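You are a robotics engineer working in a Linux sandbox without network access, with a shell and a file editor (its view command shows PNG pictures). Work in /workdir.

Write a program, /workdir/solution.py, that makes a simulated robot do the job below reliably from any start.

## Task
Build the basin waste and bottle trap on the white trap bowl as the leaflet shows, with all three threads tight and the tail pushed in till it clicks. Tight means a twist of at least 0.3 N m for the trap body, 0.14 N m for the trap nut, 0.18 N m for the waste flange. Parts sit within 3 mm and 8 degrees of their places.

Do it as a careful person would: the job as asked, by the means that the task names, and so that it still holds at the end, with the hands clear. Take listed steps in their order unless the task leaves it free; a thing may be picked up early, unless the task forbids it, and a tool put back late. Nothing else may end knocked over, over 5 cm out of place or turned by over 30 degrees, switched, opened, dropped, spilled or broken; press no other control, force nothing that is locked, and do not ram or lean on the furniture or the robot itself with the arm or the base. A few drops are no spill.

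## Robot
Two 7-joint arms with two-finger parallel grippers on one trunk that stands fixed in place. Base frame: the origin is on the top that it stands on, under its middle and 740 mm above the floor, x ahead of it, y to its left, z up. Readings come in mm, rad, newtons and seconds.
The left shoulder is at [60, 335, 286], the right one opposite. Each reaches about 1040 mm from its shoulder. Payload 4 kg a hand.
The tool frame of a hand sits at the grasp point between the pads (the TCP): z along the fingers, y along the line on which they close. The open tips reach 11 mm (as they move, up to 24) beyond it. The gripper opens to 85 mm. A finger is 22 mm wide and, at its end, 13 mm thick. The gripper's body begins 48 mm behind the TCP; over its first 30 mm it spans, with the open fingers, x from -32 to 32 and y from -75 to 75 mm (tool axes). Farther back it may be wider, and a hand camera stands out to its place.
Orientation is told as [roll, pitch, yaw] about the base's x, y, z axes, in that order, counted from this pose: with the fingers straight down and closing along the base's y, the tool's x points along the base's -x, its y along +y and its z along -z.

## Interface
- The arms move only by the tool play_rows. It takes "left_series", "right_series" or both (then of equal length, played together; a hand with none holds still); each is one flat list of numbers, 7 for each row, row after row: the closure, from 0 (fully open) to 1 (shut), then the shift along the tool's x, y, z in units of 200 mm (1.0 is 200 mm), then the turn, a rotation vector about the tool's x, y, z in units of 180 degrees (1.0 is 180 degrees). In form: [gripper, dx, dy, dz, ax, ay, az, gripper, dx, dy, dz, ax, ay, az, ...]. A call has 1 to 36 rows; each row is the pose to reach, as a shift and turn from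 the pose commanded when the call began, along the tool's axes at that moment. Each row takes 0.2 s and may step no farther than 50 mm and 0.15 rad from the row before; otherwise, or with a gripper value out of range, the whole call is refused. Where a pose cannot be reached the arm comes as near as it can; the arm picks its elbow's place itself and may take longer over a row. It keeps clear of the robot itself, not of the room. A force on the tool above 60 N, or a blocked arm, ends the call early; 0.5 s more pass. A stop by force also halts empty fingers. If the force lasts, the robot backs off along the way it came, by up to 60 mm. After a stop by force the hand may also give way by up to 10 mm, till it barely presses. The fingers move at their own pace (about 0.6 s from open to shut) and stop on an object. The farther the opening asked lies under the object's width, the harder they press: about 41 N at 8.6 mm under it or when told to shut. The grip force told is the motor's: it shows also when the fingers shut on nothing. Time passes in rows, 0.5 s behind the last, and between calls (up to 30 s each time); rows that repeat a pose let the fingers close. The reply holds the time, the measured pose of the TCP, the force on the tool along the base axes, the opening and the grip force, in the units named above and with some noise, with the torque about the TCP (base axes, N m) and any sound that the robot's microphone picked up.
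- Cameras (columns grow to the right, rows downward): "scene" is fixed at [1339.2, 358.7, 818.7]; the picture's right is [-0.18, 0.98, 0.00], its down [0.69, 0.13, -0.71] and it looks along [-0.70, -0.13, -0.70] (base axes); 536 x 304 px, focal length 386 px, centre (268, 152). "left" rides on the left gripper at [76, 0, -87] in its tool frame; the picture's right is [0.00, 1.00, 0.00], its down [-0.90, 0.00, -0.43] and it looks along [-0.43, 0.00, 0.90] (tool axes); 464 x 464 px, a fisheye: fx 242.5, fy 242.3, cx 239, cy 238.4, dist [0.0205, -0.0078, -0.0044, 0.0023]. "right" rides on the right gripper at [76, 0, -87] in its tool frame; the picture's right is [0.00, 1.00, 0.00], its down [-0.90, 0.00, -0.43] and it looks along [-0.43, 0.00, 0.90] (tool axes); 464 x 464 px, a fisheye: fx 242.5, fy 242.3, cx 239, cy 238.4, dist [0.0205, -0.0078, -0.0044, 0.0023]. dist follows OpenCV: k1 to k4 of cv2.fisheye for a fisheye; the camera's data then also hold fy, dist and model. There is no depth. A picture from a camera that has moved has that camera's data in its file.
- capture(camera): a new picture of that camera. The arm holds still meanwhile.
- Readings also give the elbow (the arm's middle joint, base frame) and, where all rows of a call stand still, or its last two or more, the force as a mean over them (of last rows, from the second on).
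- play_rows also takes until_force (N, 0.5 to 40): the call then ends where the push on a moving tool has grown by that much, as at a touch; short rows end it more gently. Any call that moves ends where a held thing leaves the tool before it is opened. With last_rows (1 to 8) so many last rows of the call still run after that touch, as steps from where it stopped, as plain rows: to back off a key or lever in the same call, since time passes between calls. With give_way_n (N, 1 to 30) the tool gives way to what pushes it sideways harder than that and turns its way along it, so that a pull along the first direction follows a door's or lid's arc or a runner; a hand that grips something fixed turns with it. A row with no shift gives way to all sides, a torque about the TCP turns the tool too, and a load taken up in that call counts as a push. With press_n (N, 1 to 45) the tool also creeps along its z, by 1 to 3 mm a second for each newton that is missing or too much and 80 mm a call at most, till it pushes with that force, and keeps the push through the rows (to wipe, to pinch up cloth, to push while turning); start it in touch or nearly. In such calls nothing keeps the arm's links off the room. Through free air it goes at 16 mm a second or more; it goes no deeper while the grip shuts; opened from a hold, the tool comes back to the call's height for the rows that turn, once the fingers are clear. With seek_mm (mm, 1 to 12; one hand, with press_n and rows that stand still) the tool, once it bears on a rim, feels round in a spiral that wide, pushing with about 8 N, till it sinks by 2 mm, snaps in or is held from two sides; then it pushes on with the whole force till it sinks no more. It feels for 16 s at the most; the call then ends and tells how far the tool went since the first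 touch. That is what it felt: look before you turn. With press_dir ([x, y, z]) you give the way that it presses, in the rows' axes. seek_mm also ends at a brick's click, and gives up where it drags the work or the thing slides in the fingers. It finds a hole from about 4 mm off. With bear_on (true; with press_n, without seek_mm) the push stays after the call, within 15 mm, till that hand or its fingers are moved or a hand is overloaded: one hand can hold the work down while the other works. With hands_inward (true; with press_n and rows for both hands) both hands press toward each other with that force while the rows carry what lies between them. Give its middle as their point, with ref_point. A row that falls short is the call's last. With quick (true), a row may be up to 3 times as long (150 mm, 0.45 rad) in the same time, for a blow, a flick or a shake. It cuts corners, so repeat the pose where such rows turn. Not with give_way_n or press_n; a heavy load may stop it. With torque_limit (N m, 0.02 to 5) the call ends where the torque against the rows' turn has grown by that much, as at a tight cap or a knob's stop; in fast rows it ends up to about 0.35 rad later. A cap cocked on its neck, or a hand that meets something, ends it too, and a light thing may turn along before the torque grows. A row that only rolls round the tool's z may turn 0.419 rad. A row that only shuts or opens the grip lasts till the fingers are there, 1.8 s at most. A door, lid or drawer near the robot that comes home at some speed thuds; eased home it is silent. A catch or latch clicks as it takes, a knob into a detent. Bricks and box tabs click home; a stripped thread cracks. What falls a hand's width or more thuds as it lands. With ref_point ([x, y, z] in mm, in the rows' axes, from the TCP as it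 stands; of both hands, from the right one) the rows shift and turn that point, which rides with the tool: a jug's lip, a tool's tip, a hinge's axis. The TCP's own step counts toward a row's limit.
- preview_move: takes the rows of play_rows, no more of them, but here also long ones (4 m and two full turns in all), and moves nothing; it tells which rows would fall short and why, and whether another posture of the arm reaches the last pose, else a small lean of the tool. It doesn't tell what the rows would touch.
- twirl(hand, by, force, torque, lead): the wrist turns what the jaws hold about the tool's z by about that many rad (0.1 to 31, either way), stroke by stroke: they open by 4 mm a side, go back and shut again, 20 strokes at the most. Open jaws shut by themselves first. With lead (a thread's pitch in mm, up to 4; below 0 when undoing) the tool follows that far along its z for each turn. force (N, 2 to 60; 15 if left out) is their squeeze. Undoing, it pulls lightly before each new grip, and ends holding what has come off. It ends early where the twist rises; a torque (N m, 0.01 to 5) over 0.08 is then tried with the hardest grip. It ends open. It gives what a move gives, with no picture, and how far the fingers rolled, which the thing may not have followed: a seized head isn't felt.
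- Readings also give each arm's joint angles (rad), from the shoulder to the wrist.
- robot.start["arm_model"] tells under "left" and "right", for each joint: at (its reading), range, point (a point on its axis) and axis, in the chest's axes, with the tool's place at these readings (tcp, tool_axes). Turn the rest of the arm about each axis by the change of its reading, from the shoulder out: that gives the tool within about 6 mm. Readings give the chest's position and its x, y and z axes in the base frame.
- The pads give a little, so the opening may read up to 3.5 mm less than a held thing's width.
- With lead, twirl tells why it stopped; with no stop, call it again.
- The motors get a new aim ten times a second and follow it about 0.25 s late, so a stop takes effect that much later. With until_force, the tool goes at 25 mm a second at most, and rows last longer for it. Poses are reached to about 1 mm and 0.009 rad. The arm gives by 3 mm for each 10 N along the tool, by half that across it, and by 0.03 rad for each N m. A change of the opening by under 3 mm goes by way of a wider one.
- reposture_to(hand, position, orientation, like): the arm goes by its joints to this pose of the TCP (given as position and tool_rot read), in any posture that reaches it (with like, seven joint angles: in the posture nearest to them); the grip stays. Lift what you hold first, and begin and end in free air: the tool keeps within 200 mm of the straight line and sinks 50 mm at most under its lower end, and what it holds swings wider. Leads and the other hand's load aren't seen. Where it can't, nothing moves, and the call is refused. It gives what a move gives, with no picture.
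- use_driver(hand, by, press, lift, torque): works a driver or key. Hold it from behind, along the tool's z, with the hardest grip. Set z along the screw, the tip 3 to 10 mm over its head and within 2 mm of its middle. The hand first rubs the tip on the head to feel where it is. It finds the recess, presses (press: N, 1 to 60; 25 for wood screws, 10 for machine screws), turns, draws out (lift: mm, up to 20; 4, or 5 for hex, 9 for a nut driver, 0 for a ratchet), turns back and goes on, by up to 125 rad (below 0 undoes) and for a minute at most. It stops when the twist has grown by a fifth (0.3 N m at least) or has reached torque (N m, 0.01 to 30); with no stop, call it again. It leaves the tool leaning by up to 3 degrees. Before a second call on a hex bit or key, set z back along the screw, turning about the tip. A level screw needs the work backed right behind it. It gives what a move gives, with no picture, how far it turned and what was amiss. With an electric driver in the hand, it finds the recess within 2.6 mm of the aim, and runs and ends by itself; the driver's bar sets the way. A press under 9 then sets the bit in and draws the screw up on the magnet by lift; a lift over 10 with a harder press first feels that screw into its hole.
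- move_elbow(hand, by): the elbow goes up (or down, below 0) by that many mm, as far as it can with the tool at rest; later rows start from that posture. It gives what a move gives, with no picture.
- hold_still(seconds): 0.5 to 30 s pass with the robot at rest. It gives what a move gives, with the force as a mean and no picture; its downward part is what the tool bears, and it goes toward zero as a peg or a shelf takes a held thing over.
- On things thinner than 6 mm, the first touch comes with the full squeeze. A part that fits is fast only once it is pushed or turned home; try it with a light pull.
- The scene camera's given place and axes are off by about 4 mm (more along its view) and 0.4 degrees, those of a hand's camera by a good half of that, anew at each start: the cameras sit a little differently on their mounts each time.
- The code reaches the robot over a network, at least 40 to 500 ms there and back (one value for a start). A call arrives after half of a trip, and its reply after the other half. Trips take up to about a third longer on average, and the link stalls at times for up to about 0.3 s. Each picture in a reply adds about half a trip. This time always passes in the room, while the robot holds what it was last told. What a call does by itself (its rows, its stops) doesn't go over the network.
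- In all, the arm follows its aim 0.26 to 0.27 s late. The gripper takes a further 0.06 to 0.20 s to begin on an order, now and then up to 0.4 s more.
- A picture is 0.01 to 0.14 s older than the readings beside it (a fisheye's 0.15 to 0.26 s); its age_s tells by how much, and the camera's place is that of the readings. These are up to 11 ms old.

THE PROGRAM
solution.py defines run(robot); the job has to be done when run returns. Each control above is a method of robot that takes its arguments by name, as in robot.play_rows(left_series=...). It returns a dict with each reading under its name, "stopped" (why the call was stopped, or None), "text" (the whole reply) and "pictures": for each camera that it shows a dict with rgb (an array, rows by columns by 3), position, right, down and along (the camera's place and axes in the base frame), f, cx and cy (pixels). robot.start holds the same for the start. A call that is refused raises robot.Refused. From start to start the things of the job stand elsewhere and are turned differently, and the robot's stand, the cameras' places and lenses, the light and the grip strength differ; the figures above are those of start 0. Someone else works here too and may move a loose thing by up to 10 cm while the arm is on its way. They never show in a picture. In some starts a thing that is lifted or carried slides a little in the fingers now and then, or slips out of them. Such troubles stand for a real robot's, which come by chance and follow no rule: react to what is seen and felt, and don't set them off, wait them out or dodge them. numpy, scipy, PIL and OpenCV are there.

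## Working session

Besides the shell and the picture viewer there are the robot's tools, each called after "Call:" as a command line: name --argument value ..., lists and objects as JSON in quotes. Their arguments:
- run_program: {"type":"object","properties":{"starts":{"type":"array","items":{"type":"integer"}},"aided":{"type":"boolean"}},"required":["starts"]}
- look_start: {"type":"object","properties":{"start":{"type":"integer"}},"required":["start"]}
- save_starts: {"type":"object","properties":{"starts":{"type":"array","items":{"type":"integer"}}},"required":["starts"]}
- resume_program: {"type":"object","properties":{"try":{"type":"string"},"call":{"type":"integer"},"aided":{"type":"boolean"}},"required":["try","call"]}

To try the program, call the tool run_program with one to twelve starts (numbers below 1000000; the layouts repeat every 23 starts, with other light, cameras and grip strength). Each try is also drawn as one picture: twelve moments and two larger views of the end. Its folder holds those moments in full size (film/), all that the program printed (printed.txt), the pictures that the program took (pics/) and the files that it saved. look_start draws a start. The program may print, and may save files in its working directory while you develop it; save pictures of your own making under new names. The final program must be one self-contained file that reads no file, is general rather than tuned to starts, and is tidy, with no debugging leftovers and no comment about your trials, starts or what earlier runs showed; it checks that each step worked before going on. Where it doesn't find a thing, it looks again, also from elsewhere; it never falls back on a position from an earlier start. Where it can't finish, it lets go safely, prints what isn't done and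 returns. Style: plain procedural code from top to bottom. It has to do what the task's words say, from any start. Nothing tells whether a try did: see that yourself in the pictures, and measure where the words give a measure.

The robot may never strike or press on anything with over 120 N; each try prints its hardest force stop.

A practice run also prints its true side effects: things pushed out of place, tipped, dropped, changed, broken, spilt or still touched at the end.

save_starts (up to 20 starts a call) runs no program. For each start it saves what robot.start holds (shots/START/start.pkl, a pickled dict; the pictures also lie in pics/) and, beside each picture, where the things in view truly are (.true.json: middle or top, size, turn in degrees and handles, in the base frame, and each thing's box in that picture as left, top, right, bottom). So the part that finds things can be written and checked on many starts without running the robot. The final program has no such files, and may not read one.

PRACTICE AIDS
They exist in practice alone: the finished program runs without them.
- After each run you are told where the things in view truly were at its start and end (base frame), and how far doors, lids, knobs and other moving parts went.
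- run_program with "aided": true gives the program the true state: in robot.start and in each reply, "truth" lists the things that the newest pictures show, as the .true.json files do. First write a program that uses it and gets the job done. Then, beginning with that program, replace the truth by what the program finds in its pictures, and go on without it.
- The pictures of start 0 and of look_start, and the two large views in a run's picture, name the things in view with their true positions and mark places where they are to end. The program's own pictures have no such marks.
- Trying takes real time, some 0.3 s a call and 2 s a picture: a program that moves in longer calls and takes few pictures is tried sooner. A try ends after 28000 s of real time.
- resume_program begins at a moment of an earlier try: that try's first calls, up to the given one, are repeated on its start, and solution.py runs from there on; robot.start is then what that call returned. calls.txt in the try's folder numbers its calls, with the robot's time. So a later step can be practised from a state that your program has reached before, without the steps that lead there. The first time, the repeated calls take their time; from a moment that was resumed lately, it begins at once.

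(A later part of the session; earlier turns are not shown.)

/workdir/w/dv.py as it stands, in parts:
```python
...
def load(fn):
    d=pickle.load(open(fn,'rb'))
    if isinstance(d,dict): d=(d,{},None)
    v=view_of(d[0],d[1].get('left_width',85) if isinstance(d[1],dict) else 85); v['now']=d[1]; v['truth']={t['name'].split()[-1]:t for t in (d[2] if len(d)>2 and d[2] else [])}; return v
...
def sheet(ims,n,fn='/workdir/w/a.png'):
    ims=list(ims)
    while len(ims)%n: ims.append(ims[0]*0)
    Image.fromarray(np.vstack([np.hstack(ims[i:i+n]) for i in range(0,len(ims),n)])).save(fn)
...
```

View /workdir/start0/pics/000_scene.png

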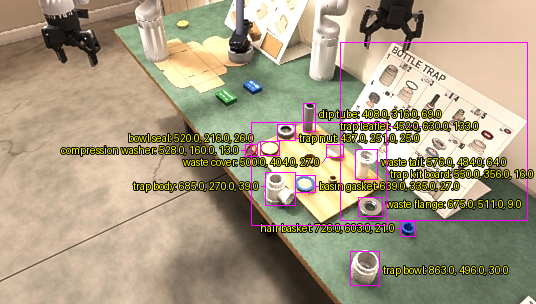

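```bash
cd /workdir && cat > w/t10.py <<'E'
exec(open('w/dv.py').read())
s=int(sys.argv[1]); d=glob.glob(f'runs/01[68]_start{s}')[0]
sv=[load(f'{d}/sv{k}.pkl') for k in range(9)]
sheet([v['rgb'] for v in sv],3)
E
python3 w/t10.py 38; cat runs/017_start6/log.txt | cut -c1-260 | grep -v TRUE | head -120
```

```text
  14.4 fast [620.7, 380.0, 230.2] [-0.001, -0.004, -3.14] F [0.3, -0.4, 0.3] M [0.0, 0.0, 0.01] w 85.4 0.0 
  15.5   hold [620.5, 379.8, 229.8] [-0.001, -0.002, -3.14] F [0.1, -0.2, 0.0] M [0.03, 0.01, 0.02] w 85.4 0.1 
  16.7   hold [620.5, 379.8, 229.9] [-0.001, -0.002, -3.14] F [-0.6, 0.5, -0.8] M [0.01, 0.01, 0.03] w 85.4 0.1 
  17.8   hold [620.5, 379.8, 229.9] [-0.001, -0.002, -3.14] F [0.1, 0.0, 0.7] M [0.01, -0.02, 0.05] w 85.4 0.1 
  18.9   hold [620.5, 379.8, 229.9] [-0.001, -0.002, -3.14] F [-0.3, -0.6, -0.3] M [-0.02, 0.01, -0.01] w 85.4 0.1 
pick bowl tilt 0.0 yaw 3.013722735029793
  25.7 bowl down [690.4, 253.6, 44.4] [0.007, -0.004, 3.016] F [-0.4, 1.8, -0.4] M [-0.03, 0.03, -0.05] w 77.3 0.1 
  27.5 bowl shut [689.9, 253.2, 44.8] [0.005, 0.0, 3.02] F [-0.6, 0.2, -0.7] M [0.02, -0.02, -0.01] w 55.7 39.4 
  29.2 bowl lifted [690.4, 253.3, 70.0] [0.005, 0.0, 3.02] F [0.8, -0.4, -0.2] M [-0.01, 0.01, 0.04] w 55.7 39.3 
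  36.7 bowl down [409.4, 30.7, 44.9] [0.005, -0.002, 2.433] F [0.0, 0.7, 0.9] M [-0.03, 0.0, 0.0] w 55.7 39.8 stopped in row 6 (left hand): touch
  53.1 right rep [467.4, -43.7, 157.5] [0.012, 1.342, -0.897] F [0.5, -0.1, -0.1] M [0.01, -0.02, -0.01] w 85.3 0.1 
  55.5 right low [455.0, -29.0, 43.4] [-0.012, 1.346, -0.922] F [0.4, -0.7, -0.6] M [0.0, 0.0, -0.01] w 85.3 0.0 
  59.4 right in [413.0, 25.0, 27.2] [0.016, 1.34, -0.885] F [0.1, -0.3, -0.2] M [0.01, 0.04, -0.01] w 85.3 0.1 
  61.2 right shut [413.2, 24.9, 27.2] [0.016, 1.34, -0.885] F [-0.2, 0.0, 0.3] M [-0.01, 0.0, -0.02] w 55.6 39.5 
  63.3 over [408.5, 28.9, 129.4] [0.004, -0.002, 2.969] F [-0.9, 0.0, -0.2] M [-0.01, -0.04, 0.03] w 84.4 0.0 
  66.5 over [411.4, 30.4, 130.9] [0.003, 0.002, -1.743] F [0.5, -0.9, 0.4] M [0.02, -0.03, 0.0] w 84.7 0.0 
pick seal tilt 0.0 yaw 2.888446739700381
  77.0 seal down [519.7, 216.3, 44.9] [0.0, 0.002, 2.884] F [0.1, -0.1, 0.5] M [-0.01, 0.01, 0.01] w 76.3 0.1 
  78.8 seal shut [520.0, 215.0, 45.6] [0.004, -0.004, 2.888] F [0.0, -1.7, 2.7] M [-0.11, 0.06, -0.02] w 55.6 40.0 
  80.5 seal lifted [519.7, 215.8, 69.9] [0.0, -0.004, 2.89] F [-0.4, -0.8, -0.2] M [-0.01, -0.01, 0.0] w 55.6 40.1 
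  87.5 seal above [408.5, 31.1, 86.9] [0.001, -0.007, 2.967] F [0.1, 0.7, -0.5] M [0.0, 0.01, 0.0] w 55.6 39.9 
  90.8 seal in z=47.5 [407.8, 30.6, 67.9] [0.002, 0.002, 2.966] F [0.8, 0.3, 1.9] M [-0.07, 0.01, -0.01] w 55.6 40.2 
pick tube tilt 0.0 yaw 3.087049105876483
 103.8 tube down [408.4, 316.2, 115.4] [0.005, 0.0, 3.091] F [0.0, 0.2, 0.1] M [0.04, 0.01, -0.01] w 50.3 0.0 
 105.1 tube shut [408.3, 316.2, 115.3] [0.005, 0.0, 3.087] F [-0.3, -0.3, -0.2] M [-0.03, 0.01, -0.03] w 28.6 39.8 
 106.7 tube lifted [408.1, 316.1, 140.2] [0.005, 0.0, 3.087] F [-0.9, 0.6, -0.1] M [0.02, -0.02, -0.03] w 28.6 39.7 
 110.6 tube above [408.1, 31.2, 157.7] [0.004, 0.0, 2.967] F [0.0, 1.0, -0.7] M [-0.01, -0.04, 0.02] w 28.6 39.6 
 118.7 tube in z=4.0 [408.1, 30.8, 95.7] [-0.005, 0.0, 2.967] F [0.2, 0.2, 0.3] M [0.01, -0.02, -0.01] w 28.6 39.8 stopped in row 33 (left hand): touch
pick body tilt 0.0 yaw 3.422896932657252
 130.2 body down [678.9, 513.8, 86.2] [0.003, -0.005, -2.855] F [-1.1, 1.2, 0.6] M [0.0, 0.02, -0.01] w 64.6 0.1 
 132.0 body shut [678.9, 513.5, 86.3] [0.005, -0.005, -2.855] F [0.3, 0.9, -0.1] M [0.01, 0.01, -0.01] w 43.2 40.0 
 133.7 body lifted [678.9, 513.6, 111.8] [0.005, -0.004, -2.855] F [-0.3, -0.6, -1.0] M [-0.01, 0.02, 0.02] w 43.2 39.5 
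 138.8 body above [408.0, 30.8, 186.1] [0.0, -0.003, -1.747] F [0.4, 0.3, -0.1] M [-0.03, 0.01, -0.02] w 43.2 39.8 
 145.1 body in z=56.2 [408.3, 30.4, 142.3] [0.001, 0.002, -1.747] F [0.4, 0.3, -0.2] M [-0.16, -0.05, 0.05] w 43.2 39.4 stopped in row 26 (left hand): touch
 212.8 body twirl [408.1, 31.1, 137.3] [-0.006, -0.012, -0.874] F [0.8, -0.5, 0.0] M [0.0, -0.03, 0.01] w 64.7 0.0 fingers rolled: 17.977|strokes: 6
       R [-0.4, 0.5, 0.9] [-0.04, 0.01, -0.02]
 236.7 body twirl [408.8, 31.6, 137.5] [0.016, 0.014, 2.309] F [-0.1, 0.3, -0.6] M [0.0, 0.03, -0.01] w 64.7 0.3 fingers rolled: 0.716|strokes: 2|stopped: the twist at the wrist rose to the torque asked for
       R [-0.5, -0.4, 0.1] [-0.03, -0.02, 0.01]
 238.7 body regrip [408.5, 31.2, 137.6] [0.016, 0.015, 2.309] F [0.7, -0.1, -0.4] M [0.24, -0.12, 0.01] w 43.5 39.4 
   turn 2.299 0.29 -0.27 [-0.5, 0.6, 0.0] None
   turn 2.288 0.55 -0.51 [0.2, 0.0, 0.5] None
joints [ 0.5   0.46 -0.28  1.62  0.12  1.07  0.06]
 246.4 comfort [408.8, 31.4, 207.9] [0.0, -0.002, 2.424] F [0.4, 0.8, -0.7] M [0.0, 0.01, -0.01] w 62.7 0.0 
pick washer tilt 0.0 yaw 3.695785868526576
 256.6 washer down [506.9, 429.6, 38.7] [0.002, -0.002, -2.583] F [-0.2, -0.1, 1.2] M [0.02, -0.03, 0.0] w 60.2 0.1 
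 258.4 washer shut [506.9, 428.6, 38.8] [0.0, -0.002, -2.583] F [0.3, 0.5, -0.4] M [0.02, -0.02, -0.02] w 38.8 39.0 
 260.1 washer lifted [507.4, 429.3, 64.3] [0.0, -0.002, -2.583] F [0.4, -0.5, -1.0] M [-0.02, -0.03, -0.01] w 38.8 39.2 
 267.8 washer above [408.5, 30.6, 158.7] [0.002, -0.007, 2.962] F [-0.5, -0.5, 0.3] M [0.01, 0.04, 0.0] w 38.8 39.8 
 270.3 washer in z=125.5 [408.3, 30.4, 150.7] [0.0, 0.003, 2.969] F [0.4, 0.1, 0.0] M [0.03, -0.04, 0.02] w 38.8 39.6 stopped in row 7 (left hand): touch
pick nut tilt 0.0 yaw 2.37565356331265
 283.1 nut down [540.8, 121.4, 26.9] [0.0, -0.005, 2.375] F [0.6, 0.3, 1.1] M [-0.02, 0.0, 0.0] w 74.2 0.1 
 284.9 nut shut [540.4, 121.5, 26.9] [-0.001, -0.005, 2.375] F [1.0, -0.2, -0.5] M [-0.03, -0.02, -0.01] w 52.1 39.7 
 286.6 nut lifted [541.2, 122.1, 51.6] [-0.001, -0.005, 2.375] F [-0.1, -0.1, 0.2] M [0.0, -0.02, -0.03] w 52.1 39.8 
 295.5 nut above [408.4, 31.2, 164.4] [0.0, -0.002, -1.745] F [-0.3, -0.1, -0.2] M [0.01, -0.01, 0.01] w 52.1 38.9 
 298.8 nut in z=123.2 [408.4, 30.9, 149.8] [0.0, -0.002, -1.745] F [1.2, -0.3, 0.5] M [-0.03, 0.07, 0.01] w 52.1 39.7 stopped in row 11 (left hand): touch
 364.3 nut twirl [408.8, 30.6, 145.1] [-0.011, -0.003, -0.867] F [-0.3, 0.5, 0.3] M [0.02, 0.02, 0.01] w 65.4 0.0 fingers rolled: 17.977|strokes: 6
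       R [-0.5, 0.8, -0.4] [-0.03, 0.03, -0.01]
 387.3 nut twirl [408.7, 30.8, 145.3] [0.01, -0.009, 2.574] F [0.1, -0.6, 0.3] M [0.03, -0.03, 0.02] w 66.1 0.1 fingers rolled: 0.541|strokes: 2|stopped: the twist at the wrist rose to the torque asked for
       R [-0.3, 0.6, 0.0] [0.04, 0.05, 0.03]
 389.1 nut regrip [408.7, 30.8, 145.5] [0.01, -0.009, 2.574] F [-0.8, 0.3, -0.1] M [0.0, -0.05, 0.03] w 53.1 39.6 
   turn 2.56 0.2 -0.24 [-0.6, 0.9, 1.6] None
   turn 2.539 0.14 -0.15 [1.4, -1.5, -0.3] None
   turn 2.515 0.21 -0.27 [-1.3, 1.0, 2.8] None
joints [ 0.59  0.45 -0.15  1.59  0.06  1.11 -0.14]
 398.4 comfort [409.4, 30.4, 215.2] [0.002, 0.0, 2.428] F [-0.3, -0.1, 0.2] M [-0.01, 0.03, 0.01] w 72.2 0.0 
pick tail tilt 0.0 yaw 3.422705604405581
 405.6 tail down [576.1, 483.7, 113.1] [0.002, -0.002, -2.857] F [-0.2, -0.2, 0.1] M [0.01, -0.04, 0.0] w 73.9 0.1 
 407.3 tail shut [575.9, 483.7, 113.0] [-0.007, 0.0, -2.861] F [0.5, -0.3, 0.1] M [-0.01, 0.03, -0.01] w 52.1 39.8 
 409.0 tail lifted [575.5, 483.5, 138.7] [-0.007, 0.001, -2.861] F [-0.2, 0.5, -0.6] M [-0.02, 0.02, 0.0] w 52.1 39.3 
 417.0 tail above [408.6, 31.1, 234.1] [0.005, 0.004, 2.973] F [0.2, 0.6, -0.1] M [0.0, 0.0, -0.04] w 52.1 39.3 
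 420.0 tail in z=131.2 [408.4, 30.9, 220.8] [0.005, 0.004, 2.973] F [-0.3, -0.7, -0.1] M [-0.01, 0.06, 0.0] w 52.1 39.7 stopped in row 9 (left hand): touch
 423.8 push [408.2, 31.3, 195.4] [0.005, 0.004, 2.973] F [-0.7, 0.2, 0.0] M [0.03, 0.01, 0.04] w 52.1 40.0 
 426.5 push [408.5, 30.8, 187.0] [-0.003, 0.005, 2.971] F [-0.3, -0.4, -0.2] M [-0.01, -0.03, -0.01] w 52.1 39.7 heard: snap|stopped in row 9 (left hand): touch
 428.4 push [409.0, 30.8, 187.0] [0.0, 0.002, 2.97] F [-0.1, -0.6, 0.3] M [-0.03, -0.04, 0.01] w 52.1 39.5 stopped in row 5 (left hand): touch
pick gasket tilt 0.0 yaw 3.141592653589793
 442.2 gasket down [638.2, 335.1, 45.6] [0.0, -0.002, -3.14] F [-0.1, 0.2, -0.9] M [0.01, 0.0, 0.0] w 74.9 0.0 
 444.0 gasket shut [638.3, 335.1, 45.5] [0.0, 0.0, -3.14] F [-0.7, 0.0, 0.1] M [0.01, 0.01, 0.03] w 52.9 39.6 
 445.7 gasket lifted [638.1, 334.9, 69.8] [0.0, 0.0, -3.14] F [0.5, -0.9, -0.8] M [0.01, 0.0, 0.02] w 52.9 39.6 
 453.4 gasket above [408.5, 30.8, 205.3] [0.005, -0.002, 2.962] F [-0.3, 0.9, -0.5] M [0.03, -0.04, -0.02] w 52.9 39.9 
 456.3 gasket in z=173.9 [409.0, 30.8, 194.6] [0.003, -0.002, 2.969] F [-0.3, -0.4, 0.2] M [0.02, 0.04, 0.01] w 52.9 39.7 stopped in row 7 (left hand): touch
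pick flange tilt 0.0 yaw 3.4280879064436296
 469.2 flange down [398.3, 187.3, 28.8] [0.005, -0.002, -2.85] F [0.3, 0.6, -0.9] M [-0.02, -0.01, 0.0] w 80.2 0.0 
 470.9 flange shut [398.5, 187.4, 29.2] [0.002, 0.002, -2.85] F [-0.3, -0.2, -0.2] M [0.01, -0.03, 0.01] w 58.9 40.2 
 472.6 flange lifted [398.7, 187.9, 54.7] [0.002, 0.0, -2.85] F [-0.6, 0.4, -0.2] M [-0.03, 0.0, -0.03] w 58.9 39.7 
 479.1 flange above [408.7, 30.9, 214.8] [-0.002, -0.002, 2.974] F [0.0, -0.5, -0.2] M [0.0, -0.01, -0.01] w 58.9 39.4 
 482.1 flange in z=172.6 [409.1, 31.0, 202.0] [0.005, 0.0, 2.964] F [-0.7, 0.2, 0.0] M [0.01, -0.01, 0.01] w 58.9 39.5 stopped in row 10 (left hand): touch
 546.8 flange twirl [408.5, 32.0, 199.8] [-0.017, -0.01, -1.22] F [-0.3, -0.1, 0.7] M [-0.04, -0.03, -0.05] w 73.0 0.1 fingers rolled: 16.755|strokes: 6
       R [-0.4, 0.3, 0.0] [0.05, -0.11, 0.03]
 572.3 flange twirl [410.1, 32.1, 200.5] [-0.003, 0.012, 0.621] F [0.1, -0.3, -0.2] M [0.01, 0.01, 0.01] w 72.7 0.1 fingers rolled: 2.077|strokes: 3|stopped: the twist at the wrist rose to the torque asked for
       R [-0.8, 0.1, 0.3] [0.02, 0.01, 0.07]
 574.3 flange regrip [410.1, 32.1, 200.7] [-0.003, 0.012, 0.621] F [-0.4, 0.0, 0.3] M [-0.01, 0.0, 0.02] w 58.9 39.4 
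   turn 0.611 0.47 -0.42 [0.0, 0.9, 0.4] None
joints [ 0.24  0.48 -0.7   1.47  0.3   1.3   1.57]
 584.5 comfort [409.9, 32.5, 271.3] [0.002, 0.002, 2.431] F [-0.2, 0.0, -0.1] M [-0.02, 0.02, 0.02] w 78.1 0.1 
pick basket tilt 0.1 yaw 3.219623197435948
 596.5 basket down [786.4, 392.2, 53.4] [0.007, 0.105, -3.061] F [-0.7, -0.3, 1.0] M [0.01, 0.02, 0.01] w 30.1 0.1 
 597.7 basket shut [786.4, 392.3, 52.1] [0.007, 0.105, -3.061] F [-0.7, 0.4, -0.2] M [0.0, 0.01, 0.03] w 8.8 40.0 
 599.4 basket lifted [786.5, 392.1, 77.6] [0.005, 0.105, -3.062] F [-0.4, 0.3, -0.8] M [-0.02, -0.02, -0.03] w 8.8 40.6 
 609.5 basket above [406.7, 31.3, 243.7] [-0.005, 0.106, 2.967] F [-0.2, 0.1, -0.7] M [0.01, 0.01, 0.0] w 8.8 39.7 
 613.9 basket in z=166.2 [406.1, 31.5, 218.2] [-0.002, 0.098, 2.967] F [-0.2, -0.9, 0.5] M [-0.01, 0.03, 0.02] w 8.8 39.9 stopped in row 16 (left hand): touch
pick cover tilt 0.0 yaw 3.1644719557962167
 628.0 cover down [496.5, 344.9, 49.6] [0.0, -0.002, -3.117] F [0.8, 0.1, 0.0] M [0.01, -0.04, 0.02] w 68.4 0.1 
 629.5 cover shut [496.4, 344.8, 49.8] [0.0, 0.0, -3.117] F [0.2, -0.1, 1.0] M [0.0, 0.07, 0.0] w 46.8 39.9 
 631.2 cover lifted [496.8, 345.0, 75.4] [0.0, 0.0, -3.117] F [0.0, 0.5, -0.9] M [0.01, -0.02, 0.02] w 46.8 39.3 
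 638.7 cover above [409.1, 30.8, 249.5] [-0.009, -0.006, 2.973] F [0.2, -0.8, -0.2] M [-0.02, 0.01, 0.02] w 46.8 39.3 
 642.5 cover in z=193.2 [409.5, 30.5, 228.8] [-0.002, 0.003, 2.964] F [-1.0, 0.3, 0.9] M [0.0, 0.04, -0.01] w 46.8 39.1 stopped in row 14 (left hand): touch
```

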